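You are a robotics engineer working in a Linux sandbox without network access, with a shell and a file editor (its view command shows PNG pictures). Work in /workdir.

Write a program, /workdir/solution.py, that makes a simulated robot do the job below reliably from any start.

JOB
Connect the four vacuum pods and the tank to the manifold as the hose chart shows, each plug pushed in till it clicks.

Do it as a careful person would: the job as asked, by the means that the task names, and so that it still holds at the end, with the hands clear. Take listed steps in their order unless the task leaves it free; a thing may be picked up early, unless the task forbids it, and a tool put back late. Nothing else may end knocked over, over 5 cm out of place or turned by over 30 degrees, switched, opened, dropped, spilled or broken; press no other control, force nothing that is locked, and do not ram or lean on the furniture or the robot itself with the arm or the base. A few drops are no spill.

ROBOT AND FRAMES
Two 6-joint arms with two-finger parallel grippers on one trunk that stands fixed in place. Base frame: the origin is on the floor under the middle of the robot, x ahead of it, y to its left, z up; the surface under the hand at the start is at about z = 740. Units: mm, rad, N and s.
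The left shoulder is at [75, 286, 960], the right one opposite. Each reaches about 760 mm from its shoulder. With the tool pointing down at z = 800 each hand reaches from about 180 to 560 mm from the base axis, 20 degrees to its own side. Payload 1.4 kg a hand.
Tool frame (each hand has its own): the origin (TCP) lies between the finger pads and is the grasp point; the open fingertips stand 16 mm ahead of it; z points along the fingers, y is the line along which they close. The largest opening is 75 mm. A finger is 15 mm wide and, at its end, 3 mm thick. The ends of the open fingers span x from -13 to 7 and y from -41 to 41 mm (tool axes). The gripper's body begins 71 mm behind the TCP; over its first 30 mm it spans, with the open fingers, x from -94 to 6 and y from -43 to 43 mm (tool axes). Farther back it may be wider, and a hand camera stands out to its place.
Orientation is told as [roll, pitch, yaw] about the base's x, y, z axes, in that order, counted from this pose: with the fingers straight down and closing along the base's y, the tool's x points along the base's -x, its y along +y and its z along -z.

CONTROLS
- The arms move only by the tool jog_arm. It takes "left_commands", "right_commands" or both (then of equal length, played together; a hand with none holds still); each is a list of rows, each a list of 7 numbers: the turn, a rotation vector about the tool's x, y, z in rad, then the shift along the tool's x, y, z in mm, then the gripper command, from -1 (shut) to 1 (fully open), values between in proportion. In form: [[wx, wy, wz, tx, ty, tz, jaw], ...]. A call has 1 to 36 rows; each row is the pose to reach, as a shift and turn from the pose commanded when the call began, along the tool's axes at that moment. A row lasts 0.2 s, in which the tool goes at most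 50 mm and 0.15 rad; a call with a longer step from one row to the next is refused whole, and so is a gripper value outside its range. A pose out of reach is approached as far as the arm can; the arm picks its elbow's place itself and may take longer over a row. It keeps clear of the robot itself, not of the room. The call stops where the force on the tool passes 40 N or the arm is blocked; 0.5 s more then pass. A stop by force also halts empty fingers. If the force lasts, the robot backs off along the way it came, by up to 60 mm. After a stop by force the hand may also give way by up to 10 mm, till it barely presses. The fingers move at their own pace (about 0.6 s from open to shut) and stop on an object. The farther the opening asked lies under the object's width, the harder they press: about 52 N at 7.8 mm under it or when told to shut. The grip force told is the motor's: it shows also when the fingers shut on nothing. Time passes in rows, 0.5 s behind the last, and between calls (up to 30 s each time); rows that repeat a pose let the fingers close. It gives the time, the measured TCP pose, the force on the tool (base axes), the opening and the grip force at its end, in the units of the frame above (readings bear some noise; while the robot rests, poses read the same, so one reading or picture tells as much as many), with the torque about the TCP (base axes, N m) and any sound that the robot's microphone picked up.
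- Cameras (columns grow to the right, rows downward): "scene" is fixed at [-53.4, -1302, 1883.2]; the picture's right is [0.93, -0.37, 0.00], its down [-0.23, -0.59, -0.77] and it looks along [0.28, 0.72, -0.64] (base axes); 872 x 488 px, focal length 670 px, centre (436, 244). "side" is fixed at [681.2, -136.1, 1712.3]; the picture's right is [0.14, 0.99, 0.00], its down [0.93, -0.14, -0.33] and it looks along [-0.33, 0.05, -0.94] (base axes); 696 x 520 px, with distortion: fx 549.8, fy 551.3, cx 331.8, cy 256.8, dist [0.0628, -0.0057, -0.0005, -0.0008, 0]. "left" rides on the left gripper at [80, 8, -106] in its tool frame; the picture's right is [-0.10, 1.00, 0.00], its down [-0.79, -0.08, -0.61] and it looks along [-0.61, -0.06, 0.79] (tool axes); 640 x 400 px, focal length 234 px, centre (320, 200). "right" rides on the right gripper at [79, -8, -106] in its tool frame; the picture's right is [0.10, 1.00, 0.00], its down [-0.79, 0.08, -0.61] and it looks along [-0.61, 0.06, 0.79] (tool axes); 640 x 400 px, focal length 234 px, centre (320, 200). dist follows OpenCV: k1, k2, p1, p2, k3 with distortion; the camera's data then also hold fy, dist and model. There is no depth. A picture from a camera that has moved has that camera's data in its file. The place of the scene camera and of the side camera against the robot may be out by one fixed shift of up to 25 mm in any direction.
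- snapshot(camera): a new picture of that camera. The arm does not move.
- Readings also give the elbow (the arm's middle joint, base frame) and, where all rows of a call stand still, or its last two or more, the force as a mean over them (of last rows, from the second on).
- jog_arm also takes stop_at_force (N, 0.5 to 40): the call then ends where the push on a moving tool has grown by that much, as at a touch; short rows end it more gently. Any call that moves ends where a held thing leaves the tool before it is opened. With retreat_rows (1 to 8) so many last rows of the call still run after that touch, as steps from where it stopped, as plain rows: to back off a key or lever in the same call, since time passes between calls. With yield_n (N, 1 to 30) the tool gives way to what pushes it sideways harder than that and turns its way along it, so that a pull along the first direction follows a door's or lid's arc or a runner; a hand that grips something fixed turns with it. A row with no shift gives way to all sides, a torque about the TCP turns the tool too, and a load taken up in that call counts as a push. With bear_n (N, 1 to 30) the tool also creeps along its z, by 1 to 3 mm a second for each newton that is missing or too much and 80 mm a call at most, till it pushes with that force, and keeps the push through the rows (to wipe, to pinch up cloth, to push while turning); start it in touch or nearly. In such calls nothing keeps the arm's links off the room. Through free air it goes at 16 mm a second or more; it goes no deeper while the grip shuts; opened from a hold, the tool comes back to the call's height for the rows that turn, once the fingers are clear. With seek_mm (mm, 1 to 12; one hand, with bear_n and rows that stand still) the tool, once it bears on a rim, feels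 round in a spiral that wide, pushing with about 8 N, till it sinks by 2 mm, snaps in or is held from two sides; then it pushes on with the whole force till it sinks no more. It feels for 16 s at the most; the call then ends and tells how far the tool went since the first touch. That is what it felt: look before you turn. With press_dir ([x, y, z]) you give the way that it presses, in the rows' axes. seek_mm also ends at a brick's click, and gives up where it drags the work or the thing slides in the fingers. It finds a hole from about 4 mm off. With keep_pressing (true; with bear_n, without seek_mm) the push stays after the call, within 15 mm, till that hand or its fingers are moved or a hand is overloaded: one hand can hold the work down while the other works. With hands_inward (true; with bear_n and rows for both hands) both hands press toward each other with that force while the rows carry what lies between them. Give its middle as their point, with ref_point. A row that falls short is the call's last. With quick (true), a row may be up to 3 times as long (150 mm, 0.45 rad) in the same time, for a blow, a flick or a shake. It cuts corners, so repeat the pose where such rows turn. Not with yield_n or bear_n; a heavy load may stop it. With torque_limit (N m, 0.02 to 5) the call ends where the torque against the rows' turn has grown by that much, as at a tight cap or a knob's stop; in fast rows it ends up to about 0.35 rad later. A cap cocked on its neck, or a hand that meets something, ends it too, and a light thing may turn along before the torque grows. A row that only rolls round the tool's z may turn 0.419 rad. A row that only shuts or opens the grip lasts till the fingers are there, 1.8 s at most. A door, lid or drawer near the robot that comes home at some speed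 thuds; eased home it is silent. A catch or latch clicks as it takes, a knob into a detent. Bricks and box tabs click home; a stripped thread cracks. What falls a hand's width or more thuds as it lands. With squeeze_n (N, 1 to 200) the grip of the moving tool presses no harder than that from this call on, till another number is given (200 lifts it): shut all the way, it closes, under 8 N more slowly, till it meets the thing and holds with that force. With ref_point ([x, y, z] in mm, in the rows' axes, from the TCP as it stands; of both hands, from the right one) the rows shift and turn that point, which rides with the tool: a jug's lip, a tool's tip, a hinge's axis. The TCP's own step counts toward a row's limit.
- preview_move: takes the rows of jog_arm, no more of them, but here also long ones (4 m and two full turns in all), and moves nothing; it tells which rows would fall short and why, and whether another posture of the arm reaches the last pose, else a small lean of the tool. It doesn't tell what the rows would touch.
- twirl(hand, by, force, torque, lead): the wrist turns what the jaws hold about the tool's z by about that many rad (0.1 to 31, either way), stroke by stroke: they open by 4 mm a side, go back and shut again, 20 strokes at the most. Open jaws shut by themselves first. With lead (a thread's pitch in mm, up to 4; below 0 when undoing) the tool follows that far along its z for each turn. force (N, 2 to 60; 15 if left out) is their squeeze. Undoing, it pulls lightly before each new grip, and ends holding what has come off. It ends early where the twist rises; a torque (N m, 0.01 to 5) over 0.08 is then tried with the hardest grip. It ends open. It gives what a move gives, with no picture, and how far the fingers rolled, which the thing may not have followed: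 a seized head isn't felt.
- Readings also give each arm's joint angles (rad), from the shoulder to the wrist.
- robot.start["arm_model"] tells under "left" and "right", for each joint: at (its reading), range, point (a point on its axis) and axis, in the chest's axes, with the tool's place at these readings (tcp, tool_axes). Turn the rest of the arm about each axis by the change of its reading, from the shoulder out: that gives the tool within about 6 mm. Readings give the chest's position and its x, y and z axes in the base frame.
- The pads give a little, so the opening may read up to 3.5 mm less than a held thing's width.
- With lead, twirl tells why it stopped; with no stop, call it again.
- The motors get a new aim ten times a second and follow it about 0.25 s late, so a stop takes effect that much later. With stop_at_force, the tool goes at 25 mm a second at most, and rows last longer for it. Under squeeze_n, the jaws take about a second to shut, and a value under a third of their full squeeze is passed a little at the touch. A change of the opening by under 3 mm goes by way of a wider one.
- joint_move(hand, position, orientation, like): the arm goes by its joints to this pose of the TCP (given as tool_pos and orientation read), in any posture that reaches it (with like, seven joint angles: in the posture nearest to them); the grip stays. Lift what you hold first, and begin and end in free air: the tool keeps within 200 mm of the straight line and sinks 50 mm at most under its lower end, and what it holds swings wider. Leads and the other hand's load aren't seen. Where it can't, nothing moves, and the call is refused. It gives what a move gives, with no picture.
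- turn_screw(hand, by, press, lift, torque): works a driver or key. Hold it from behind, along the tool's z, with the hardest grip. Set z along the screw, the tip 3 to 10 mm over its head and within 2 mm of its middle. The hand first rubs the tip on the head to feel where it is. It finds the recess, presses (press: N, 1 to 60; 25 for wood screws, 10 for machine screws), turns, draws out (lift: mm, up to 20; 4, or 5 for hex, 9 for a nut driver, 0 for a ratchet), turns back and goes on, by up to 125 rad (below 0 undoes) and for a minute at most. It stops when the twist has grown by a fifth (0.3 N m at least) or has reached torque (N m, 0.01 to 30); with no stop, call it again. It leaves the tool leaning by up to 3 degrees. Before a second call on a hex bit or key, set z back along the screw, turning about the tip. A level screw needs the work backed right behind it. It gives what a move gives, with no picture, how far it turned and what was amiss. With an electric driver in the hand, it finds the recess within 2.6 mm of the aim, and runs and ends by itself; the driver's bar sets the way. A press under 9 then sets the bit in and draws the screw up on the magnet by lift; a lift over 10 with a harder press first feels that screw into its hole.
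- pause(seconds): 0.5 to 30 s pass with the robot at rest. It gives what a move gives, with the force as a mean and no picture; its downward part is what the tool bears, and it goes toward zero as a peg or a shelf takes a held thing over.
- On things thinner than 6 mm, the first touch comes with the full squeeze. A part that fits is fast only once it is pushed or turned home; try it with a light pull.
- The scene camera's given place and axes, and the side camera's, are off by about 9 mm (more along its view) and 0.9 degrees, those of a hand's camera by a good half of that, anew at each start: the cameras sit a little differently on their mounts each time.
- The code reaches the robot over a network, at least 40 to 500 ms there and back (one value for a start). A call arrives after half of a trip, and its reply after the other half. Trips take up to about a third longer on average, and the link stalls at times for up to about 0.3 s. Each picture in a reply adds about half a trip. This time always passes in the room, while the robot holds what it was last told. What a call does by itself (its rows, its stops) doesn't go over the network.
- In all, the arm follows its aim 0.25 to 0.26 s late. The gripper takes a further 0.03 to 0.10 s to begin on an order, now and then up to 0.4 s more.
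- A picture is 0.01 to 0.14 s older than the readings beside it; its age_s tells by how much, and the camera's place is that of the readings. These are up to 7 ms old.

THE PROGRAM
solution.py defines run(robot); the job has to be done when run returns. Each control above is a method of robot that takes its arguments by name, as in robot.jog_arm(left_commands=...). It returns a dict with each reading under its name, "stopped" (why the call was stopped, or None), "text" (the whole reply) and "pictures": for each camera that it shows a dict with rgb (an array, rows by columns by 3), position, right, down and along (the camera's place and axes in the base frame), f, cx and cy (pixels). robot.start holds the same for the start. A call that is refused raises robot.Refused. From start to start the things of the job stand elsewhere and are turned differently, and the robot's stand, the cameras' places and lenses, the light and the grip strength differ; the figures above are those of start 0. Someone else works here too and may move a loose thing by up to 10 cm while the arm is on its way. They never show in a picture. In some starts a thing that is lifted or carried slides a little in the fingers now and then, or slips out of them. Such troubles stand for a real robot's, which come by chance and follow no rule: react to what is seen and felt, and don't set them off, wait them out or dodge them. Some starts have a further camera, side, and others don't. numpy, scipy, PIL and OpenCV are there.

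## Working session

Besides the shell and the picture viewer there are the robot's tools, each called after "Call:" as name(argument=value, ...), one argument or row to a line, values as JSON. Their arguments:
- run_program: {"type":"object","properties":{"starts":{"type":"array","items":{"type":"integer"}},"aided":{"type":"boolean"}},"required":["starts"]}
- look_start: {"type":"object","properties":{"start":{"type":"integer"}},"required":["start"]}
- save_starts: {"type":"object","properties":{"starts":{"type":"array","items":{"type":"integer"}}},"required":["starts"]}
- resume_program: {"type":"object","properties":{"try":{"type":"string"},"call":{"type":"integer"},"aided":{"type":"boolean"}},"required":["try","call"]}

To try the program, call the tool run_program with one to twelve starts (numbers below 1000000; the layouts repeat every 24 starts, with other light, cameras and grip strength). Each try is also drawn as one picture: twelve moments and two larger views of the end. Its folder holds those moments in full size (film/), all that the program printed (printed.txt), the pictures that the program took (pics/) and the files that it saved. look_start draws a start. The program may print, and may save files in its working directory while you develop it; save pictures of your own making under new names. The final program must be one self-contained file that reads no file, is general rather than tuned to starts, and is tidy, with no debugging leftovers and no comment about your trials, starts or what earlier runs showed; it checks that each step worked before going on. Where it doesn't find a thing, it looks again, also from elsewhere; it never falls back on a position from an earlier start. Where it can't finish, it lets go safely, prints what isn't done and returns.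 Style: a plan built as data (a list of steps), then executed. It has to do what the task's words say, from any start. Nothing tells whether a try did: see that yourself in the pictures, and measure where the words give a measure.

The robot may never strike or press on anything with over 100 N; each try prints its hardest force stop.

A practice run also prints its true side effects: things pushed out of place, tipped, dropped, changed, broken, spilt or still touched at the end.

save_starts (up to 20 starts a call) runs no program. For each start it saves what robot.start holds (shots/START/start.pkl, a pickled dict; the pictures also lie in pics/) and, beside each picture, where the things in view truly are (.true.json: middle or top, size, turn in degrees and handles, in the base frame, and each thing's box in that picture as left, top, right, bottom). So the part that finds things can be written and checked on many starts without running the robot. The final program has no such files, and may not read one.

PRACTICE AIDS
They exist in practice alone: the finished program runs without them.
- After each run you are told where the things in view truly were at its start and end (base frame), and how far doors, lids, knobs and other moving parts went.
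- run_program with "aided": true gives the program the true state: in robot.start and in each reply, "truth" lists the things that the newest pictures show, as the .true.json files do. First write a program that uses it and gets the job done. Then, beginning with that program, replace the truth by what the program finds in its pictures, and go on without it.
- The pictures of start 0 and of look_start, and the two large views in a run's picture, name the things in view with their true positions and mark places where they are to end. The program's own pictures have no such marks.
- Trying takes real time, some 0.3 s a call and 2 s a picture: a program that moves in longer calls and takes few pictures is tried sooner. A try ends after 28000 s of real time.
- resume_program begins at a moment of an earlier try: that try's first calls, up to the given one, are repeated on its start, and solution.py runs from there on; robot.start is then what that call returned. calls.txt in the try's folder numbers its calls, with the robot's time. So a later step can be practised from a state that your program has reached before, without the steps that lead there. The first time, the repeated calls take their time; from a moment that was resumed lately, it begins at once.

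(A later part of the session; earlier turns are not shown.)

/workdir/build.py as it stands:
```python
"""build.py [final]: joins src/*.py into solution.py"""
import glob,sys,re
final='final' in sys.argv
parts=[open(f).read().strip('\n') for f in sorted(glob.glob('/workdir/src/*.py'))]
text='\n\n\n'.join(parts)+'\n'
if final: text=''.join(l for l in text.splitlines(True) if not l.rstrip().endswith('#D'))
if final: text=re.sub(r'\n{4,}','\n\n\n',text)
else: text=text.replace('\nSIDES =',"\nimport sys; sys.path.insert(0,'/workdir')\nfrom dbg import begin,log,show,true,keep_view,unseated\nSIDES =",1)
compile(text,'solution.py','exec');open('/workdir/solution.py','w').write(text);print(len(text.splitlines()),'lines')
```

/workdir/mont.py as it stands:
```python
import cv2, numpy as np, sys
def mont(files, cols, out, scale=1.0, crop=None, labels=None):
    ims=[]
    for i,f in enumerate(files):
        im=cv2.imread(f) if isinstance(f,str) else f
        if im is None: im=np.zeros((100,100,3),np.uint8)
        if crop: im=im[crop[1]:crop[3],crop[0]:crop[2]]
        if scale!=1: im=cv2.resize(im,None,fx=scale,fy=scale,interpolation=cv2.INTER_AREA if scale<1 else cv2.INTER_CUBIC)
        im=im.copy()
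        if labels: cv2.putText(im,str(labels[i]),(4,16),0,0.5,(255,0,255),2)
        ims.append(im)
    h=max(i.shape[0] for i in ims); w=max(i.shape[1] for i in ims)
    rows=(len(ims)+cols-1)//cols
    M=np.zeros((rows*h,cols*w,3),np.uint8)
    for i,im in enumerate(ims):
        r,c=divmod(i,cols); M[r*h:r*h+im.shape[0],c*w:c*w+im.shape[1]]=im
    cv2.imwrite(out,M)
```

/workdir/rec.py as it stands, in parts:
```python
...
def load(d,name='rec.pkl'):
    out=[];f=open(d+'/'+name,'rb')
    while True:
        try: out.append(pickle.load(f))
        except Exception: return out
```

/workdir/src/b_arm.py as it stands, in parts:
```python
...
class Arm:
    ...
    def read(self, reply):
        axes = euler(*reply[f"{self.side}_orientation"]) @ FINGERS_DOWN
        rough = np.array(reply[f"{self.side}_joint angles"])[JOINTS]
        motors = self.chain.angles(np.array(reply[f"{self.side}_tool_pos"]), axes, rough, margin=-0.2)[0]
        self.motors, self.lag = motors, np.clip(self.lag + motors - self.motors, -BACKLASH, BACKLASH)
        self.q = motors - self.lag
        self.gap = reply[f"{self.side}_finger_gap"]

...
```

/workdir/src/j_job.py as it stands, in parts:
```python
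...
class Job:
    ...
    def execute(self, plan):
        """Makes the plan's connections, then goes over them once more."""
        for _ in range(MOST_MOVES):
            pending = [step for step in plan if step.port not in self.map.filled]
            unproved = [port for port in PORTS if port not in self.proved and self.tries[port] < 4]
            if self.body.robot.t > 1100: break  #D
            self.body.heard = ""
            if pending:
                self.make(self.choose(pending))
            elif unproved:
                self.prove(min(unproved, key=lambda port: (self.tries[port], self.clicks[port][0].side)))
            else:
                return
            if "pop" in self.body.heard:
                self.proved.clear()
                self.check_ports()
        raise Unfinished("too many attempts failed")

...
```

Call:
run_program(
  starts=[96,97,98,99,100,101,102,103,104,105,106,107],
  aided=false,
)

```text
start 96: the program ran to its end; ended at 742 s after 443 calls; force stops 0; side effects: none; picture: runs/034_start96/film.png
truly, at the start (base frame, mm): red hose middle [384.0, -190.0, 746.0]; red hose plug middle [330.0, 63.0, 748.0], turned -66.0 degrees; red hose plug middle [397.0, -450.0, 747.0], turned 107.0 degrees; yellow hose middle [265.0, -76.0, 744.0]; yellow hose plug middle [246.0, 186.0, 747.0], turned 17.0 degrees; yellow hose plug middle [285.0, -337.0, 747.0], turned 152.0 degrees; green hose middle [449.0, -162.0, 746.0]; green hose plug middle [486.0, 97.0, 747.0], turned 95.0 degrees; green hose plug middle [439.0, -422.0, 747.0], turned 82.0 degrees; blue hose middle [414.0, -30.0, 744.0]; blue hose plug middle [370.0, 227.0, 747.0], turned 100.0 degrees; blue hose plug middle [489.0, -280.0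, 747.0], turned 139.0 degrees; black hose middle [387.0, 11.0, 746.0]; black hose plug middle [474.0, 257.0, 747.0], turned 45.0 degrees; black hose plug middle [331.0, -241.0, 747.0], turned 156.0 degrees
truly, at the end (base frame, mm): red hose middle [387.0, -128.0, 757.0]; red hose plug middle [507.0, 15.0, 772.0], turned -75.0 degrees; red hose plug middle [507.0, -270.0, 772.0], turned -115.0 degrees; yellow hose middle [386.0, 108.0, 756.0]; yellow hose plug middle [507.0, 245.0, 772.0], turned 41.0 degrees; yellow hose plug middle [507.0, -30.0, 772.0], turned -84.0 degrees; green hose middle [390.0, -221.0, 756.0]; green hose plug middle [507.0, -75.0, 772.0], turned 73.0 degrees; green hose plug middle [507.0, -369.0, 772.0], turned 88.0 degrees; blue hose middle [385.0, 4.0, 753.0]; blue hose plug middle [507.0, 140.0, 772.0], turned 74.0 degrees; blue hose plug middle [507.0, -120.0, 771.0], turned 162.0 degrees; black hose middle [391.0, -316.0, 758.0]; black hose plug middle [507.0, -165.0, 772.0], turned -29.0 degrees; black hose plug middle [507.0, -469.0, 772.0], turned -96.0 degrees

start 97: the program ran to its end; ended at 960 s after 576 calls; force stops 0; side effects: none; picture: runs/034_start97/film.png
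truly, at the start (base frame, mm): red hose middle [320.0, 62.0, 747.0]; red hose plug middle [379.0, 316.0, 747.0], turned 80.0 degrees; red hose plug middle [263.0, -194.0, 747.0], turned -96.0 degrees; yellow hose middle [235.0, -84.0, 744.0]; yellow hose plug middle [207.0, 176.0, 747.0], turned 34.0 degrees; yellow hose plug middle [264.0, -345.0, 747.0], turned 155.0 degrees; green hose middle [366.0, -62.0, 744.0]; green hose plug middle [372.0, 199.0, 747.0], turned 100.0 degrees; green hose plug middle [363.0, -324.0, 747.0], turned 71.0 degrees; blue hose middle [333.0, -34.0, 744.0]; blue hose plug middle [315.0, 227.0, 747.0], turned 72.0 degrees; blue hose plug middle [320.0, -294.0, 747.0], turned 120.0 degrees; black hose middle [277.0, 89.0, 745.0]; black hose plug middle [279.0, 345.0, 747.0], turned 168.0 degrees; black hose plug middle [351.0, -158.0, 751.0], turned 22.0 degrees; hose chart middle [632.0, -49.0, 873.0], turned -78.0 degrees
truly, at the end (base frame, mm): red hose middle [317.0, -120.0, 761.0]; red hose plug middle [407.0, 64.0, 772.0], turned 12.0 degrees; red hose plug middle [406.0, -220.0, 771.0], turned -143.0 degrees; yellow hose middle [285.0, 158.0, 757.0]; yellow hose plug middle [407.0, 295.0, 772.0], turned 74.0 degrees; yellow hose plug middle [407.0, 20.0, 772.0], turned 159.0 degrees; green hose middle [302.0, -186.0, 761.0]; green hose plug middle [406.0, -25.0, 771.0], turned -39.0 degrees; green hose plug middle [407.0, -320.0, 772.0], turned -93.0 degrees; blue hose middle [304.0, 17.0, 761.0]; blue hose plug middle [406.0, 189.0, 772.0], turned 84.0 degrees; blue hose plug middle [407.0, -70.0, 771.0], turned -177.0 degrees; black hose middle [299.0, -246.0, 760.0]; black hose plug middle [406.0, -114.0, 772.0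], turned 88.0 degrees; black hose plug middle [407.0, -419.0, 772.0], turned 88.0 degrees

start 98: the program ran to its end; ended at 721 s after 430 calls; force stops 0; side effects: none; picture: runs/034_start98/film.png
truly, at the start (base frame, mm): red hose middle [382.0, 19.0, 744.0]; red hose plug middle [384.0, 281.0, 747.0], turned 92.0 degrees; red hose plug middle [380.0, -243.0, 747.0], turned 84.0 degrees; yellow hose middle [301.0, -34.0, 744.0]; yellow hose plug middle [268.0, 226.0, 747.0], turned -4.0 degrees; yellow hose plug middle [333.0, -294.0, 747.0], turned 116.0 degrees; green hose middle [454.0, 44.0, 746.0]; green hose plug middle [443.0, 306.0, 747.0], turned 108.0 degrees; green hose plug middle [452.0, -217.0, 747.0], turned 77.0 degrees; blue hose middle [434.0, 123.0, 744.0]; blue hose plug middle [413.0, 382.0, 747.0], turned 59.0 degrees; blue hose plug middle [484.0, -133.0, 747.0], turned 68.0 degrees; black hose middle [329.0, 87.0, 744.0]; black hose plug middle [326.0, 349.0, 747.0], turned 103.0 degrees; black hose plug middle [345.0, -174.0, 747.0], turned 92.0 degrees
truly, at the end (base frame, mm): red hose middle [387.0, 22.0, 756.0]; red hose plug middle [507.0, 165.0, 771.0], turned 31.0 degrees; red hose plug middle [506.0, -119.0, 772.0], turned 113.0 degrees; yellow hose middle [385.0, 259.0, 755.0]; yellow hose plug middle [506.0, 395.0, 771.0], turned -2.0 degrees; yellow hose plug middle [507.0, 120.0, 772.0], turned 164.0 degrees; green hose middle [389.0, -71.0, 755.0]; green hose plug middle [507.0, 75.0, 771.0], turned 56.0 degrees; green hose plug middle [507.0, -220.0, 772.0], turned -170.0 degrees; blue hose middle [385.0, 159.0, 753.0]; blue hose plug middle [507.0, 290.0, 772.0], turned 37.0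 degrees; blue hose plug middle [506.0, 30.0, 771.0], turned -153.0 degrees; black hose middle [391.0, -167.0, 758.0]; black hose plug middle [507.0, -15.0, 772.0], turned 50.0 degrees; black hose plug middle [507.0, -320.0, 772.0], turned -128.0 degrees

start 99: the program ran to its end; ended at 743 s after 438 calls; force stops 0; side effects: none; picture: runs/034_start99/film.png
truly, at the start (base frame, mm): red hose middle [305.0, -66.0, 744.0]; red hose plug middle [292.0, 196.0, 747.0], turned 98.0 degrees; red hose plug middle [318.0, -327.0, 747.0], turned 85.0 degrees; yellow hose middle [241.0, -136.0, 744.0]; yellow hose plug middle [184.0, 120.0, 747.0], turned 26.0 degrees; yellow hose plug middle [299.0, -391.0, 747.0], turned 160.0 degrees; green hose middle [378.0, -47.0, 744.0]; green hose plug middle [393.0, 214.0, 747.0], turned 90.0 degrees; green hose plug middle [368.0, -309.0, 747.0], turned 97.0 degrees; blue hose middle [361.0, 156.0, 745.0]; blue hose plug middle [338.0, 417.0, 747.0], turned 103.0 degrees; blue hose plug middle [396.0, -103.0, 748.0], turned -78.0 degrees; black hose middle [323.0, 152.0, 744.0]; black hose plug middle [302.0, 413.0, 747.0], turned 133.0 degrees; black hose plug middle [343.0, -109.0, 747.0], turned 65.0 degrees; hose chart middle [647.0, 43.0, 873.0], turned -85.0 degrees
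truly, at the end (base frame, mm): red hose middle [289.0, -39.0, 757.0]; red hose plug middle [407.0, 115.0, 772.0], turned -29.0 degrees; red hose plug middle [407.0, -170.0, 772.0], turned 138.0 degrees; yellow hose middle [285.0, 208.0, 755.0]; yellow hose plug middle [406.0, 345.0, 771.0], turned 3.0 degrees; yellow hose plug middle [406.0, 70.0, 771.0], turned 156.0 degrees; green hose middle [301.0, -120.0, 754.0]; green hose plug middle [406.0, 25.0, 771.0], turned 64.0 degrees; green hose plug middle [407.0, -270.0, 772.0], turned -155.0 degrees; blue hose middle [298.0, 77.0, 756.0]; blue hose plug middle [407.0, 240.0, 772.0], turned 62.0 degrees; blue hose plug middle [407.0, -20.0, 772.0], turned 151.0 degrees; black hose middle [310.0, -188.0, 762.0]; black hose plug middle [407.0, -65.0, 772.0], turned -118.0 degrees; black hose plug middle [407.0, -370.0, 772.0], turned -101.0 degrees

start 100: the program ran to its end; ended at 806 s after 544 calls; force stops 0; side effects: none; picture: runs/034_start100/film.png
truly, at the start (base frame, mm): red hose middle [395.0, -195.0, 744.0]; red hose plug middle [395.0, 67.0, 747.0], turned 88.0 degrees; red hose plug middle [392.0, -456.0, 747.0], turned 85.0 degrees; yellow hose middle [237.0, -223.0, 744.0]; yellow hose plug middle [250.0, 38.0, 747.0], turned 10.0 degrees; yellow hose plug middle [225.0, -484.0, 747.0], turned 145.0 degrees; green hose middle [427.0, -72.0, 744.0]; green hose plug middle [426.0, 190.0, 747.0], turned 127.0 degrees; green hose plug middle [428.0, -333.0, 747.0], turned 63.0 degrees; blue hose middle [359.0, -73.0, 744.0]; blue hose plug middle [362.0, 188.0, 747.0], turned 94.0 degrees; blue hose plug middle [329.0, -332.0, 747.0], turned 83.0 degrees; black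 hose middle [274.0, 2.0, 744.0]; black hose plug middle [256.0, 263.0, 747.0], turned 132.0 degrees; black hose plug middle [292.0, -259.0, 747.0], turned 66.0 degrees; hose chart middle [701.0, -158.0, 873.0], turned -80.0 degrees
truly, at the end (base frame, mm): red hose middle [338.0, -128.0, 755.0]; red hose plug middle [457.0, 15.0, 772.0], turned -37.0 degrees; red hose plug middle [457.0, -270.0, 772.0], turned 141.0 degrees; yellow hose middle [335.0, 108.0, 757.0]; yellow hose plug middle [457.0, 245.0, 772.0], turned 74.0 degrees; yellow hose plug middle [457.0, -30.0, 772.0], turned 154.0 degrees; green hose middle [340.0, -216.0, 755.0]; green hose plug middle [457.0, -75.0, 772.0], turned -75.0 degrees; green hose plug middle [457.0, -370.0, 772.0], turned -92.0 degrees; blue hose middle [333.0, 10.0, 755.0]; blue hose plug middle [457.0, 140.0, 772.0], turned 37.0 degrees; blue hose plug middle [457.0, -120.0, 772.0], turned -94.0 degrees; black hose middle [341.0, -317.0, 758.0]; black hose plug middle [457.0, -165.0, 772.0], turned 106.0 degrees; black hose plug middle [457.0, -470.0, 772.0], turned -104.0 degrees

start 101: the program ran to its end; ended at 930 s after 508 calls; force stops 0; side effects: none; picture: runs/034_start101/film.png
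truly, at the start (base frame, mm): red hose middle [396.0, -44.0, 747.0]; red hose plug middle [379.0, 216.0, 749.0], turned -169.0 degrees; red hose plug middle [384.0, -305.0, 748.0], turned -8.0 degrees; yellow hose middle [440.0, -181.0, 745.0]; yellow hose plug middle [493.0, 75.0, 748.0], turned -103.0 degrees; yellow hose plug middle [383.0, -437.0, 747.0], turned 73.0 degrees; green hose middle [475.0, -49.0, 744.0]; green hose plug middle [478.0, 213.0, 747.0], turned 99.0 degrees; green hose plug middle [472.0, -311.0, 747.0], turned 64.0 degrees; blue hose middle [405.0, 99.0, 744.0]; blue hose plug middle [382.0, 359.0, 747.0], turned 76.0 degrees; blue hose plug middle [427.0, -162.0, 747.0], turned 98.0 degrees; black hose middle [383.0, 113.0, 746.0]; black hose plug middle [432.0, 370.0, 747.0], turned -60.0 degrees; black hose plug middle [340.0, -145.0, 747.0], turned 148.0 degrees
truly, at the end (base frame, mm): red hose middle [411.0, -10.0, 771.0]; red hose plug middle [507.0, 116.0, 772.0], turned 88.0 degrees; red hose plug middle [507.0, -170.0, 772.0], turned 91.0 degrees; yellow hose middle [440.0, 134.0, 771.0]; yellow hose plug middle [506.0, 341.0, 772.0], turned 102.0 degrees; yellow hose plug middle [506.0, 69.0, 772.0], turned 95.0 degrees; green hose middle [412.0, -125.0, 753.0]; green hose plug middle [506.0, 26.0, 771.0], turned 44.0 degrees; green hose plug middle [507.0, -270.0, 771.0], turned 171.0 degrees; blue hose middle [387.0, 101.0, 753.0]; blue hose plug middle [506.0, 240.0, 771.0], turned 29.0 degrees; blue hose plug middle [507.0, -20.0, 772.0], turned -94.0 degrees; black hose middle [435.0, -160.0, 766.0]; black hose plug middle [506.0, -63.0, 772.0], turned 92.0 degrees; black hose plug middle [506.0, -368.0, 772.0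], turned -98.0 degrees

start 102: the program ran to its end; ended at 531 s after 368 calls; force stops 0; side effects: none; picture: runs/034_start102/film.png
truly, at the start (base frame, mm): red hose middle [357.0, -127.0, 744.0]; red hose plug middle [360.0, 134.0, 747.0], turned 91.0 degrees; red hose plug middle [357.0, -389.0, 747.0], turned 85.0 degrees; yellow hose middle [257.0, -12.0, 744.0]; yellow hose plug middle [258.0, 250.0, 747.0], turned 13.0 degrees; yellow hose plug middle [256.0, -274.0, 747.0], turned 147.0 degrees; green hose middle [480.0, -16.0, 744.0]; green hose plug middle [492.0, 245.0, 747.0], turned 97.0 degrees; green hose plug middle [475.0, -278.0, 747.0], turned 79.0 degrees; blue hose middle [451.0, 71.0, 744.0]; blue hose plug middle [489.0, 330.0, 747.0], turned 68.0 degrees; blue hose plug middle [413.0, -188.0, 747.0], turned 102.0 degrees; black hose middle [385.0, 45.0, 744.0]; black hose plug middle [391.0, 306.0, 747.0], turned 94.0 degrees; black hose plug middle [400.0, -216.0, 747.0], turned 93.0 degrees; hose chart middle [721.0, -113.0, 873.0], turned -82.0 degrees
truly, at the end (base frame, mm): red hose middle [387.0, -76.0, 757.0]; red hose plug middle [507.0, 65.0, 772.0], turned 17.0 degrees; red hose plug middle [507.0, -220.0, 772.0], turned 174.0 degrees; yellow hose middle [386.0, 159.0, 756.0]; yellow hose plug middle [507.0, 295.0, 772.0], turned 87.0 degrees; yellow hose plug middle [507.0, 20.0, 772.0], turned -89.0 degrees; green hose middle [399.0, -198.0, 756.0]; green hose plug middle [507.0, -25.0, 772.0], turned -60.0 degrees; green hose plug middle [507.0, -320.0, 772.0], turned -122.0 degrees; blue hose middle [404.0, 19.0, 756.0]; blue hose plug middle [507.0, 190.0, 772.0], turned 88.0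 degrees; blue hose plug middle [506.0, -70.0, 771.0], turned 140.0 degrees; black hose middle [400.0, -245.0, 757.0]; black hose plug middle [507.0, -115.0, 772.0], turned -99.0 degrees; black hose plug middle [507.0, -420.0, 772.0], turned -96.0 degrees

start 103: the program ran to its end; ended at 565 s after 381 calls; force stops 1, the hardest at 40 N; side effects: none; picture: runs/034_start103/film.png
truly, at the start (base frame, mm): red hose middle [340.0, -115.0, 744.0]; red hose plug middle [331.0, 147.0, 747.0], turned 94.0 degrees; red hose plug middle [349.0, -376.0, 747.0], turned 87.0 degrees; yellow hose middle [263.0, -145.0, 744.0]; yellow hose plug middle [263.0, 116.0, 747.0], turned 79.0 degrees; yellow hose plug middle [269.0, -407.0, 747.0], turned 110.0 degrees; green hose middle [432.0, -62.0, 744.0]; green hose plug middle [419.0, 199.0, 747.0], turned 130.0 degrees; green hose plug middle [446.0, -324.0, 747.0], turned 66.0 degrees; blue hose middle [393.0, 111.0, 744.0]; blue hose plug middle [421.0, 372.0, 747.0], turned 46.0 degrees; blue hose plug middle [364.0, -149.0, 747.0], turned 108.0 degrees; black hose middle [298.0, -23.0, 744.0]; black hose plug middle [308.0, 238.0, 747.0], turned 107.0 degrees; black hose plug middle [318.0, -282.0, 747.0], turned 107.0 degrees; hose chart middle [711.0, -35.0, 873.0], turned -98.0 degrees
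truly, at the end (base frame, mm): red hose middle [337.0, -28.0, 755.0]; red hose plug middle [457.0, 115.0, 772.0], turned -82.0 degrees; red hose plug middle [457.0, -170.0, 772.0], turned 103.0 degrees; yellow hose middle [335.0, 208.0, 756.0]; yellow hose plug middle [457.0, 345.0, 772.0], turned -88.0 degrees; yellow hose plug middle [456.0, 70.0, 771.0], turned 179.0 degrees; green hose middle [340.0, -120.0, 756.0]; green hose plug middle [456.0, 25.0, 771.0], turned 37.0 degrees; green hose plug middle [457.0, -270.0, 772.0], turned 94.0 degrees; blue hose middle [334.0, 110.0, 755.0]; blue hose plug middle [457.0, 240.0, 772.0], turned 43.0 degrees; blue hose plug middle [457.0, -20.0, 772.0], turned -117.0 degrees; black hose middle [341.0, -217.0, 758.0]; black hose plug middle [457.0, -65.0, 772.0], turned -92.0 degrees; black hose plug middle [457.0, -370.0, 772.0], turned -119.0 degrees

start 104: the program ran to its end; ended at 568 s after 385 calls; force stops 2, the hardest at 40 N; side effects: none; picture: runs/034_start104/film.png
truly, at the start (base frame, mm): red hose middle [341.0, 7.0, 744.0]; red hose plug middle [323.0, 268.0, 747.0], turned 97.0 degrees; red hose plug middle [358.0, -255.0, 747.0], turned 88.0 degrees; yellow hose middle [235.0, -8.0, 744.0]; yellow hose plug middle [236.0, 254.0, 747.0], turned 13.0 degrees; yellow hose plug middle [233.0, -270.0, 747.0], turned 147.0 degrees; green hose middle [432.0, 37.0, 744.0]; green hose plug middle [429.0, 299.0, 747.0], turned 131.0 degrees; green hose plug middle [435.0, -225.0, 747.0], turned 61.0 degrees; blue hose middle [385.0, 107.0, 744.0]; blue hose plug middle [391.0, 368.0, 747.0], turned 50.0 degrees; blue hose plug middle [379.0, -155.0, 747.0], turned 114.0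 degrees; black hose middle [312.0, -57.0, 744.0]; black hose plug middle [309.0, 205.0, 747.0], turned 129.0 degrees; black hose plug middle [314.0, -319.0, 747.0], turned 62.0 degrees
truly, at the end (base frame, mm): red hose middle [340.0, 18.0, 755.0]; red hose plug middle [457.0, 165.0, 772.0], turned 47.0 degrees; red hose plug middle [457.0, -120.0, 772.0], turned 112.0 degrees; yellow hose middle [335.0, 260.0, 756.0]; yellow hose plug middle [457.0, 395.0, 772.0], turned 76.0 degrees; yellow hose plug middle [456.0, 121.0, 771.0], turned 164.0 degrees; green hose middle [350.0, -97.0, 760.0]; green hose plug middle [457.0, 75.0, 772.0], turned 80.0 degrees; green hose plug middle [457.0, -220.0, 772.0], turned -110.0 degrees; blue hose middle [359.0, 116.0, 761.0]; blue hose plug middle [457.0, 290.0, 772.0], turned 87.0 degrees; blue hose plug middle [457.0, 30.0, 771.0], turned -139.0 degrees; black hose middle [347.0, -145.0, 757.0]; black hose plug middle [457.0, -15.0, 772.0], turned -73.0 degrees; black hose plug middle [457.0, -319.0, 772.0], turned -124.0 degrees

start 105: the program ran to its end; ended at 789 s after 514 calls; force stops 0; side effects: none; picture: runs/034_start105/film.png
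truly, at the start (base frame, mm): red hose middle [363.0, -112.0, 744.0]; red hose plug middle [368.0, 148.0, 747.0], turned -177.0 degrees; red hose plug middle [342.0, -373.0, 747.0], turned 111.0 degrees; yellow hose middle [367.0, -81.0, 746.0]; yellow hose plug middle [288.0, 168.0, 747.0], turned 65.0 degrees; yellow hose plug middle [424.0, -336.0, 747.0], turned 104.0 degrees; green hose middle [477.0, -57.0, 744.0]; green hose plug middle [470.0, 204.0, 747.0], turned 132.0 degrees; green hose plug middle [485.0, -319.0, 747.0], turned 62.0 degrees; blue hose middle [420.0, 88.0, 744.0]; blue hose plug middle [427.0, 349.0, 747.0], turned 83.0 degrees; blue hose plug middle [419.0, -174.0, 747.0], turned 109.0 degrees; black hose middle [342.0, 71.0, 746.0]; black hose plug middle [368.0, 331.0, 747.0], turned 112.0 degrees; black hose plug middle [314.0, -190.0, 747.0], turned 72.0 degrees
truly, at the end (base frame, mm): red hose middle [387.0, -77.0, 757.0]; red hose plug middle [507.0, 65.0, 772.0], turned -69.0 degrees; red hose plug middle [507.0, -220.0, 772.0], turned 102.0 degrees; yellow hose middle [404.0, 121.0, 759.0]; yellow hose plug middle [507.0, 295.0, 772.0], turned 87.0 degrees; yellow hose plug middle [507.0, 20.0, 772.0], turned -88.0 degrees; green hose middle [400.0, -148.0, 756.0]; green hose plug middle [506.0, -24.0, 771.0], turned 7.0 degrees; green hose plug middle [507.0, -319.0, 772.0], turned -114.0 degrees; blue hose middle [391.0, 40.0, 753.0]; blue hose plug middle [507.0, 190.0, 772.0], turned 85.0 degrees; blue hose plug middle [507.0, -70.0, 772.0], turned -158.0 degrees; black hose middle [391.0, -264.0, 756.0]; black hose plug middle [507.0, -115.0, 772.0], turned 13.0 degrees; black hose plug middle [506.0, -420.0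, 771.0], turned -145.0 degrees

start 106: the program ran to its end; ended at 770 s after 476 calls; force stops 2, the hardest at 41 N; side effects: none; picture: runs/034_start106/film.png
truly, at the start (base frame, mm): red hose middle [428.0, -108.0, 744.0]; red hose plug middle [393.0, 151.0, 747.0], turned 80.0 degrees; red hose plug middle [463.0, -367.0, 747.0], turned 61.0 degrees; yellow hose middle [306.0, -150.0, 744.0]; yellow hose plug middle [255.0, 107.0, 747.0], turned 24.0 degrees; yellow hose plug middle [357.0, -407.0, 747.0], turned 159.0 degrees; green hose middle [491.0, 68.0, 744.0]; green hose plug middle [507.0, 329.0, 747.0], turned 113.0 degrees; green hose plug middle [480.0, -194.0, 747.0], turned 94.0 degrees; blue hose middle [432.0, 9.0, 746.0]; blue hose plug middle [475.0, 266.0, 747.0], turned 97.0 degrees; blue hose plug middle [378.0, -247.0, 747.0], turned -104.0 degrees; black hose middle [334.0, 122.0, 744.0]; black hose plug middle [318.0, 383.0, 747.0], turned 134.0 degrees; black hose plug middle [350.0, -139.0, 747.0], turned 64.0 degrees
truly, at the end (base frame, mm): red hose middle [388.0, -31.0, 757.0]; red hose plug middle [507.0, 115.0, 771.0], turned 52.0 degrees; red hose plug middle [507.0, -170.0, 772.0], turned 114.0 degrees; yellow hose middle [385.0, 208.0, 756.0]; yellow hose plug middle [507.0, 345.0, 772.0], turned 54.0 degrees; yellow hose plug middle [506.0, 70.0, 771.0], turned -169.0 degrees; green hose middle [389.0, -122.0, 754.0]; green hose plug middle [507.0, 25.0, 771.0], turned 65.0 degrees; green hose plug middle [507.0, -270.0, 772.0], turned -133.0 degrees; blue hose middle [385.0, 108.0, 754.0]; blue hose plug middle [506.0, 240.0, 771.0], turned 26.0 degrees; blue hose plug middle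 [506.0, -20.0, 771.0], turned -146.0 degrees; black hose middle [393.0, -212.0, 753.0]; black hose plug middle [506.0, -65.0, 771.0], turned 46.0 degrees; black hose plug middle [507.0, -370.0, 771.0], turned -133.0 degrees

start 107: the program ran to its end; ended at 590 s after 419 calls; force stops 1, the hardest at 40 N; side effects: none; picture: runs/034_start107/film.png
truly, at the start (base frame, mm): red hose middle [304.0, -78.0, 744.0]; red hose plug middle [317.0, 184.0, 747.0], turned 92.0 degrees; red hose plug middle [291.0, -339.0, 747.0], turned 83.0 degrees; yellow hose middle [246.0, 34.0, 744.0]; yellow hose plug middle [254.0, 295.0, 747.0], turned 11.0 degrees; yellow hose plug middle [237.0, -228.0, 747.0], turned 146.0 degrees; green hose middle [422.0, -16.0, 744.0]; green hose plug middle [413.0, 246.0, 747.0], turned 132.0 degrees; green hose plug middle [432.0, -277.0, 747.0], turned 62.0 degrees; blue hose middle [352.0, 84.0, 746.0]; blue hose plug middle [328.0, 343.0, 747.0], turned 64.0 degrees; blue hose plug middle [334.0, -176.0, 747.0], turned -100.0 degrees; black hose middle [354.0, 34.0, 744.0]; black hose plug middle [311.0, 292.0, 747.0], turned 94.0 degrees; black hose plug middle [377.0, -226.0, 747.0], turned 66.0 degrees; hose chart middle [714.0, -10.0, 873.0], turned -86.0 degrees
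truly, at the end (base frame, mm): red hose middle [337.0, -26.0, 757.0]; red hose plug middle [457.0, 115.0, 772.0], turned -82.0 degrees; red hose plug middle [457.0, -170.0, 772.0], turned 133.0 degrees; yellow hose middle [335.0, 208.0, 757.0]; yellow hose plug middle [457.0, 345.0, 772.0], turned 85.0 degrees; yellow hose plug middle [456.0, 71.0, 772.0], turned 128.0 degrees; green hose middle [347.0, -134.0, 755.0]; green hose plug middle [457.0, 25.0, 772.0], turned 66.0 degrees; green hose plug middle [457.0, -270.0, 772.0], turned -139.0 degrees; blue hose middle [334.0, 109.0, 753.0]; blue hose plug middle [457.0, 240.0, 772.0], turned 70.0 degrees; blue hose plug middle [457.0, -20.0, 772.0], turned -125.0 degrees; black hose middle [344.0, -212.0, 758.0]; black hose plug middle [457.0, -65.0, 772.0], turned 24.0 degrees; black hose plug middle [457.0, -370.0, 772.0], turned -94.0 degrees
```

View /workdir/runs/034_start101/film.png

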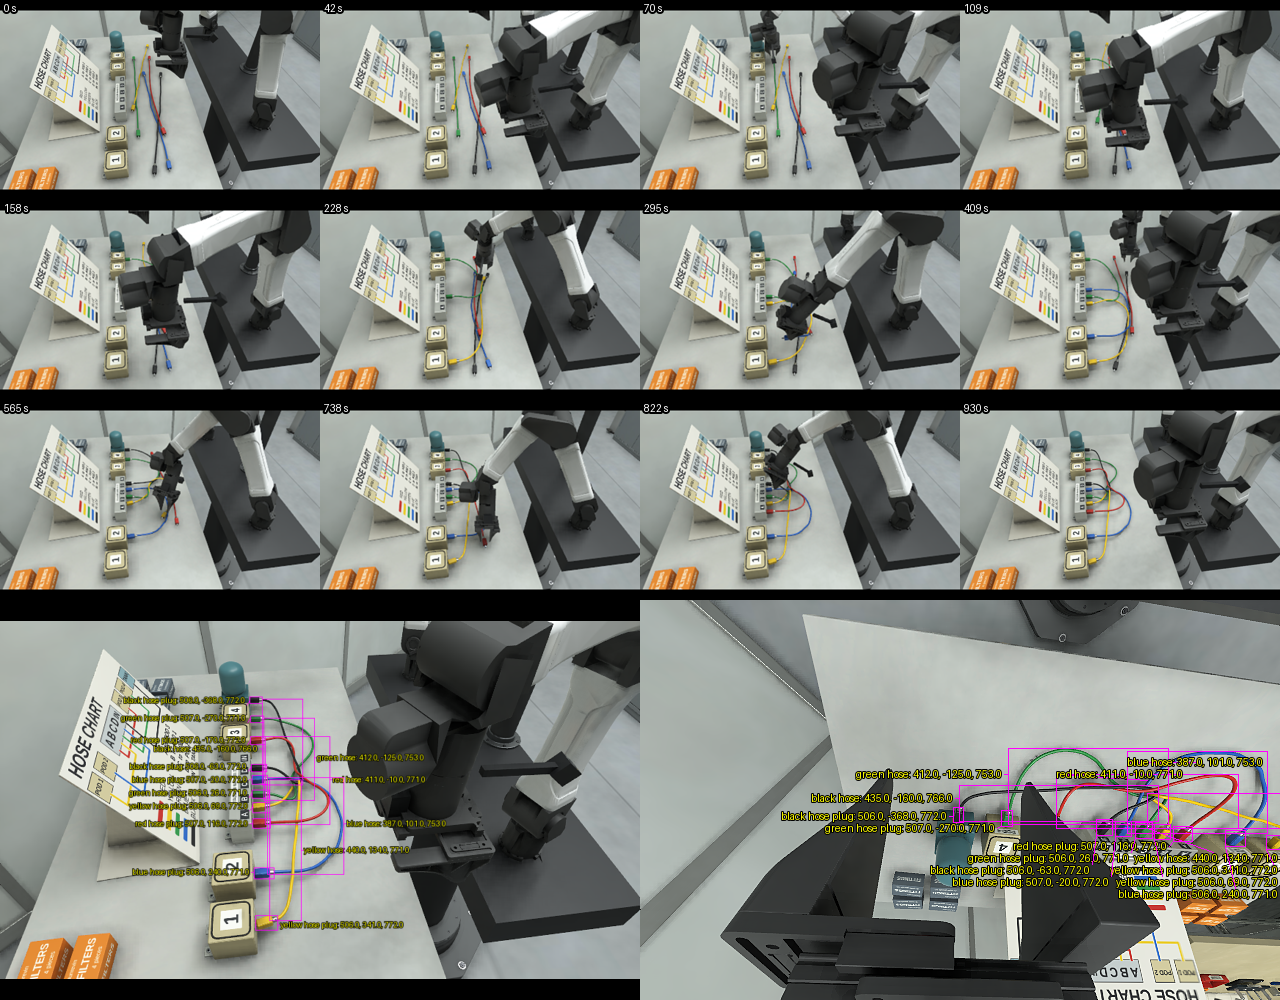

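```bash
cd /workdir; cat runs/034_start*/printed.txt | head; ls runs/034_start101 runs/034_start101/film; ls runs/034_start101/pics | tail -5; ls runs/034_start101/pics | wc -l; head -c 1500 runs/034_start101/calls.txt
```

```text
runs/034_start101:
calls.txt
film
film.png
pics
printed.txt
solution.py

runs/034_start101/film:
00_0s.png
01_42s.png
02_70s.png
03_109s.png
04_158s.png
05_228s.png
06_295s.png
07_409s.png
08_565s.png
09_738s.png
10_822s.png
11_930s.png
463_left.png
465_left.json
465_left.png
468_left.json
468_left.png
292
1 3.0 s jog_arm
2 3.4 s snapshot
3 4.1 s snapshot
4 6.9 s jog_arm
5 7.3 s snapshot
6 8.0 s snapshot
7 10.9 s jog_arm
8 11.3 s snapshot
9 12.0 s snapshot
10 16.1 s jog_arm
11 16.5 s snapshot
12 21.8 s snapshot
13 30.0 s jog_arm
14 30.4 s snapshot
15 32.0 s snapshot
16 35.8 s jog_arm
17 36.2 s snapshot
18 37.8 s snapshot
19 40.9 s jog_arm
20 41.4 s snapshot
21 42.8 s snapshot
22 46.3 s jog_arm
23 46.8 s snapshot
24 48.4 s snapshot
25 52.0 s jog_arm
26 52.4 s snapshot
27 54.0 s snapshot
28 57.5 s jog_arm
29 58.0 s snapshot
30 59.4 s snapshot
31 62.5 s jog_arm
32 66.9 s jog_arm
33 67.3 s snapshot
34 69.8 s jog_arm
35 70.3 s snapshot
36 72.4 s jog_arm
37 73.8 s jog_arm
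38 75.1 s jog_arm
39 76.5 s jog_arm
40 76.9 s snapshot
41 82.0 s jog_arm
42 82.4 s snapshot
43 84.5 s jog_arm
44 86.0 s jog_arm
45 86.5 s snapshot
46 88.4 s jog_arm
47 89.8 s jog_arm
48 91.1 s jog_arm
49 92.5 s jog_arm
50 96.4 s jog_arm
51 98.2 s jog_arm
52 100.2 s jog_arm
53 102.8 s jog_arm
54 103.2 s snapshot
55 104.7 s snapshot
56 108.3 s jog_arm
57 108.7 s snapshot
58 110.2 s snapshot
59 112.9 s jog_arm
60 116.9 s jog_arm
61 117.3 s snapshot
62 119.8 s jog_arm
63 120.2 s snapshot
64 122.4 s jog_arm
65 123.7 s jog_arm
66 125.1 s jog_arm
67 126.4 s jog_arm
68 126.8 s snapshot
69 131.6 s jog_arm
70 132.0 s snapshot
71 134.1 s jog_arm
72 135.6 s jog_arm
73 136.0 s snapshot
74 138.1 s jog_arm
75 139.4 s jog_arm
76 140.8 s jog_arm
77 142.1 s jog_arm
78 146.1 s jog_arm
79 147.4 s jog_arm
80 149.4 s jog_arm
81 152.3 s j
```

```bash
cd /workdir && python - <<'EOF'
import cv2,numpy as np,glob
ims=[cv2.imread(f) for f in sorted(glob.glob('runs/034_start101/film/*.png'))]
print(ims[0].shape)
h,w=ims[0].shape[:2]
def crop(i): 
    im=ims[i];c=im[int(h*.12):int(h*.98),int(w*.28):int(w*.66)];return cv2.resize(c,None,fx=1.6*488/h,fy=1.6*488/h,interpolation=cv2.INTER_CUBIC)
cv2.imwrite('v/a.png',np.vstack([np.hstack([crop(i) for i in r]) for r in((0,5,7),(8,9,11))]))
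EOF
ls runs/034_start101/pics | sort -n | awk -F_ '{print $1}' | uniq | tail -20 | tr '\n' ' '
```

```text
(400, 640, 3)
401 404 413 414 418 420 425 429 433 434 438 440 445 451 452 455 457 463 465 468 
```

View /workdir/v/a.png

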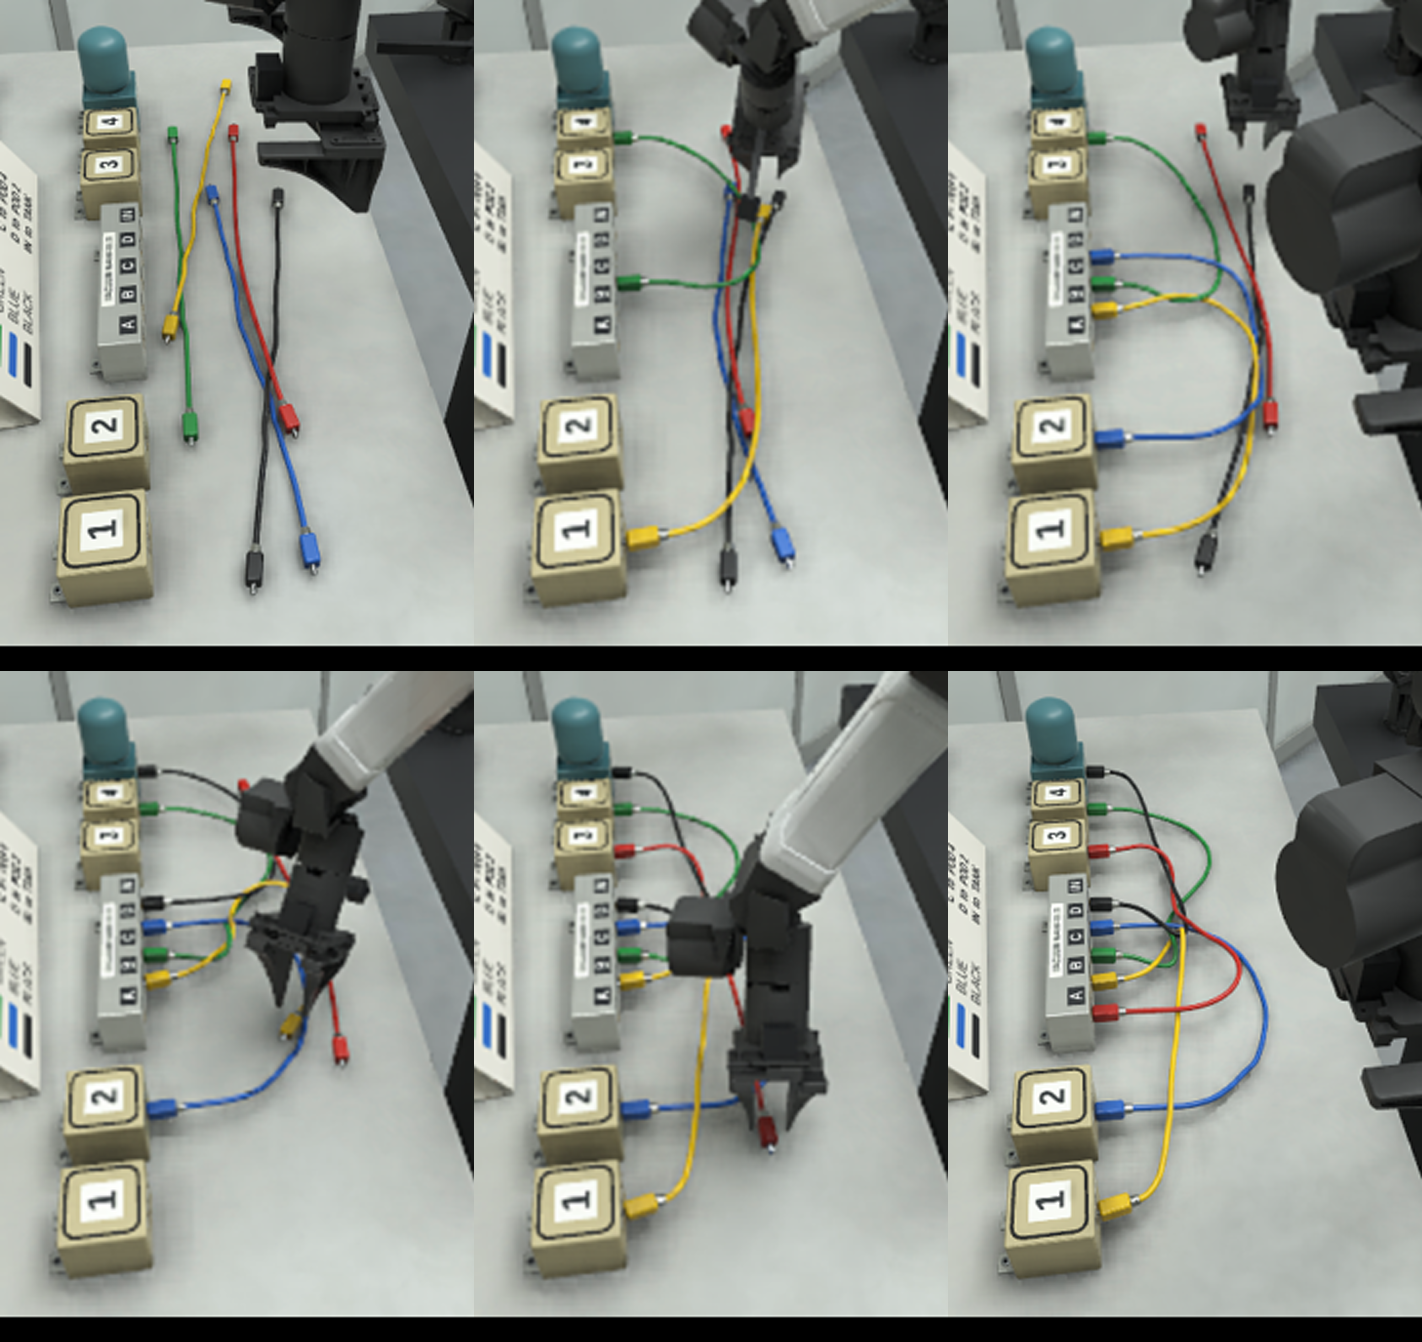

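```bash
cd /workdir && cat off.py | head -40; cat > t65.py <<'EOF'
import glob,pickle,numpy as np,sys,re
from rec import load
P={"POD 1": 320, "POD 2": 215, "A": 90, "B": 45, "C": 0, "D": -45, "IN": -90,"POD 3": -195, "POD 4": -295, "TANK": -395}
for d in sorted(sum([glob.glob('runs/%s_start*'%r) for r in sys.argv[1:]],[])):
    R=load(d);T={}
    for n,kw,r in R[-6:]:
        for t in r.get('truth') or []:
            if 'plug' in t['name'] and t['centre'][2]>765: T[(t['name'].split()[0],round(t['centre'][1]/60))]=t
    log=open(d+'/log.txt').read()
    order=' '.join(m[0][:3]+m[1].replace('POD ','') for m in re.findall(r'MOVE (\w+) (POD \d|\w+) ',log))
    if len(T)<8: print(d,'incomplete');continue
    ys=np.array([t['centre'][1] for t in T.values()])
    y0=min((-125,-75,-25,25,75,125),key=lambda y:sum(min(abs(v-y-p) for p in P.values()) for v in ys))
    o=[]
    for t in T.values():
        p=min(P,key=lambda p:abs(t['centre'][1]-y0-P[p]));dy=t['centre'][1]-y0-P[p]
        if abs(dy)>1.5: o.append((p,dy))
    st=int(d.split('start')[1])
    print(d[5:],'L%d'%(st%24),'pops',log.count('pop'),o,re.sub(r'(\b\w+\b)( \1\b)+',r'\1*',order))
EOF
python t65.py 028 030 032 033
```

```text
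"""offline helpers"""
import glob,sys,time,json,types
from rec import load,unpack
from mont import mont
from dbg import show
log=lambda *a:None
keep_view=log;true=unseated=lambda p:''
exec(''.join(open(f).read()+'\n' for f in sorted(glob.glob('/workdir/src/*.py'))))
np.set_printoptions(suppress=True,linewidth=200,precision=2)
def bgr(v,g=200): return np.clip(v.rgb[...,::-1]*g,0,255).astype(np.uint8).copy()
def mkview(d):
    a=types.SimpleNamespace(side=d['side'],q=d['q'],gap=d['gap'],white=d['white'],camera_place=d['camera_place'],camera_axes=d['camera_axes'])
    v=View(dict(rgb=cv2.imdecode(d['rgb'],1),f=d['f'],cx=d['c'][0],cy=d['c'][1]),a)
    for k in('place','axes','tool_place','tool_axes','ports','n','truth','state','cov'): setattr(v,k,d[k])
    v.mask_gripper();v.map=Map();v.map.state=d['state'].copy();v.map.cov=d['cov'].copy();v.map.row_found=True;v.map.filled=d.get('filled',set());return v
def rundir(r): return glob.glob(f'/workdir/runs/*{r}')[0] if not r.startswith('/') else r
def views(r): return {d['n']:d for d in load(rundir(r),'views.pkl')}
def zoom(v,centre,size,k,pts=(),mask=False,g=200):
    c=np.round(centre).astype(int);x0,y0=c[0]-size[0]//2,c[1]-size[1]//2
    M=np.array([[k,0,-k*x0+(k-1)/2],[0,k,-k*y0+(k-1)/2]],float);im=cv2.warpAffine(bgr(v,g),M,(int(size[0]*k),int(size[1]*k)),flags=cv2.INTER_CUBIC)
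    if mask:
        m=cv2.warpAffine(v.blind,M,im.shape[1::-1],flags=cv2.INTER_NEAREST).astype(np.uint8);im[cv2.morphologyEx(m,cv2.MORPH_GRADIENT,np.ones((2,2)))>0]=(255,255,0)
    for P,col in pts:
        for p in np.reshape(P,(-1,2)):
            if np.isfinite(p).all(): cv2.circle(im,tuple((M@np.r_[p,1]).round().astype(int)),1,col,-1)
    return im
028_start24 L0 pops 0 [] gre4 greC* bluD greC blu2 blaTANK blaIN red3 blaIN* redA blaIN* redA blaIN yel1* yelB blaIN*
028_start25 L1 pops 0 [] gre4 greC red3 redA blu2 bluD* blaTANK blaIN yel1* yelB
028_start27 L3 pops 1 [] gre4 greC bluD blu2 bluD blaTANK blaIN blaTANK redA red3 blaTANK yel1* yelB
028_start28 L4 pops 3 [] gre4 greC redA red3 blu2 bluD blaTANK blaIN yel1* yelB red3 redA* blu2*
028_start29 L5 pops 0 [] gre4 greC yel1* blu2 bluD yel1* yelB blaTANK red3 redA blaTANK* blaIN
028_start36 L12 pops 0 [] gre4 greC blu2 bluD redA red3 blaTANK* blaIN yel1* yelB
028_start38 L14 pops 3 [('C', 2.0), ('TANK', 2.0)] gre4 greC blaTANK blaIN redA red3 blaTANK red3 blu2 bluD blaTANK bluD gre4* bluD* yel1 yelB bluD*
028_start40 L16 pops 0 [] gre4 greC blu2 bluD redA red3 blaTANK blaIN yel1* yelB
028_start42 L18 pops 0 [] gre4 greC blu2 bluD blaTANK blaIN red3 redA greC* yel1* yelB
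028_start45 L21 pops 0 [] blu2 bluD gre4 greC redA red3 blaTANK blaIN* yel1 yelB
028_start46 L22 pops 0 [] gre4 greC redA red3 bluD blu2* blaTANK* blaIN yel1* yelB
028_start47 L23 pops 0 [] gre4 greC bluD blu2 red3 redA blaTANK* blaIN yel1 yelB
030_start1 L1 pops 0 [] gre4 greC red3 redA blu2 bluD* blaTANK blaIN* yel1* yelB* blaIN* yelB* blaIN yelB blaIN yelB*
030_start14 L14 pops 0 [('C', 2.0), ('IN', 2.0)] gre4 greC redA blaTANK blaIN red3 blu2 bluD* yel1 yelB bluD*
030_start17 L17 pops 2 [] gre4 greC red3 redA blu2 bluD yel1* yelB blaTANK blaIN* yel1 yelB* blaIN yelB*
030_start24 L0 pops 0 [] gre4 greC* bluD blu2 blaTANK blaIN redA red3 yel1* yelB
030_start27 L3 pops 1 [] gre4 greC bluD blu2 bluD* blaTANK* blaIN redA red3 redA yel1* yelB yel1 yelB* yel1* blu2 yelB yel1
030_start28 L4 pops 0 [] gre4 greC redA red3 blu2 bluD blaTANK blaIN yel1* yelB
030_start3 L3 pops 0 [] gre4 greC bluD blu2 blaTANK* blaIN redA red3 yel1* yelB*
030_start38 L14 pops 0 [('TANK', 2.0), ('IN', -27.0)] gre4 greC blaTANK red3 redA blaTANK blaIN blu2* bluD* yel1* yelB bluD*
030_start4 L4 pops 0 [] gre4 greC redA red3 blu2 bluD blaTANK* blaIN yel1* yelB
030_start47 L23 pops 0 [] gre4 greC bluD blu2 red3 redA blaTANK* blaIN* yel1* blaIN yel1* blaIN yel1*
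030_start5 L5 pops 0 [] gre4 greC yel1 blu2 bluD yel1 yelB blaTANK blaIN red3 redA
030_start8 L8 pops 0 [('TANK', 2.0)] gre4 greC blu2 bluD redA red3 blaTANK blaIN yel1* yelB
032_start25 L1 pops 0 [] gre4 greC red3 redA blu2 bluD* blaIN blaTANK blaIN blaTANK yel1 blaTANK yel1* yelB* blaTANK blaIN blaTANK blaIN* blaTANK* blaIN* blaTANK
runs/032_start27 incomplete
runs/032_start3 incomplete
032_start38 L14 pops 0 [] gre4 greC blaTANK blaIN redA red3 blu2 bluD* yel1 yelB
032_start47 L23 pops 0 [('IN', 2.0)] gre4 greC gre4* bluD blu2 redA* red3 redA blaTANK blaIN blaTANK* yel1 blaTANK blaIN blaTANK yel1* yelB* blaIN blaTANK blaIN* blaTANK blaIN blaTANK blaIN blaTANK blaIN*
runs/032_start49 incomplete
032_start51 L3 pops 1 [] gre4 greC bluD blu2 redA red3 blaIN blaTANK blaIN blaTANK blaIN yel1 blaTANK blaIN blaTANK* yel1 yelB blaTANK* yelB yel1* yelB* blaIN blaTANK* redA
032_start52 L4 pops 0 [] gre4 greC redA red3* blu2 bluD blaTANK blaIN yel1* yelB yel1*
032_start53 L5 pops 0 [('B', -2.0)] gre4 greC yel1 blu2 bluD yel1* yelB* blaTANK* blaIN red3 redA
032_start62 L14 pops 0 [] gre4 greC blaTANK* blaIN redA red3* blu2 bluD* yel1* yelB
032_start65 L17 pops 0 [] gre4 greC red3 redA blu2 bluD* yel1 bluD yelB bluD blaTANK blaIN* bluD* blaIN* bluD*
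runs/032_start71 incomplete
033_start1 L1 pops 0 [] gre4 greC red3 redA blu2 bluD* blaTANK blaIN bluD* yel1* yelB
033_start23 L23 pops 0 [] gre4 greC bluD blu2 redA* red3 blaTANK* blaIN yel1* yelB*
033_start25 L1 pops 0 [] gre4 greC* red3 redA blu2 bluD* blaTANK blaIN bluD* yel1* yelB
033_start27 L3 pops 0 [] gre4 greC bluD blu2 blaTANK* blaIN redA red3 yel1* yelB
033_start3 L3 pops 0 [] gre4 greC bluD blu2 blaTANK redA red3 blaTANK* blaIN yel1* yelB
033_start47 L23 pops 0 [] gre4 greC gre4 bluD blu2 redA* red3 blaTANK* blaIN yel1* yelB*
033_start49 L1 pops 0 [] gre4 greC red3 redA blu2 bluD* blaTANK blaIN yel1* yelB*
033_start51 L3 pops 0 [] gre4 greC bluD blu2 blaTANK* blaIN redA red3 yel1* yelB
033_start71 L23 pops 0 [] gre4 greC bluD blu2 redA* blaTANK* blaIN* redA red3 redA yel1* yelB*
033_start73 L1 pops 0 [] gre4 greC red3 redA blu2 bluD* blaTANK blaIN bluD* yel1* yelB
033_start75 L3 pops 0 [] gre4 greC blu2 bluD blaTANK redA red3 blaTANK* blaIN yel1* yelB*
033_start95 L23 pops 2 [] gre4 greC gre4* blu2 bluD redA red3 blaTANK* redA* red3 blaIN yel1 yelB*
```

```bash
cd /workdir && sed -i 's/if self.body.robot.t > 1100: break/if self.body.robot.t > 1500: break/' src/j_job.py && python build.py
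```

```text
1808 lines
```

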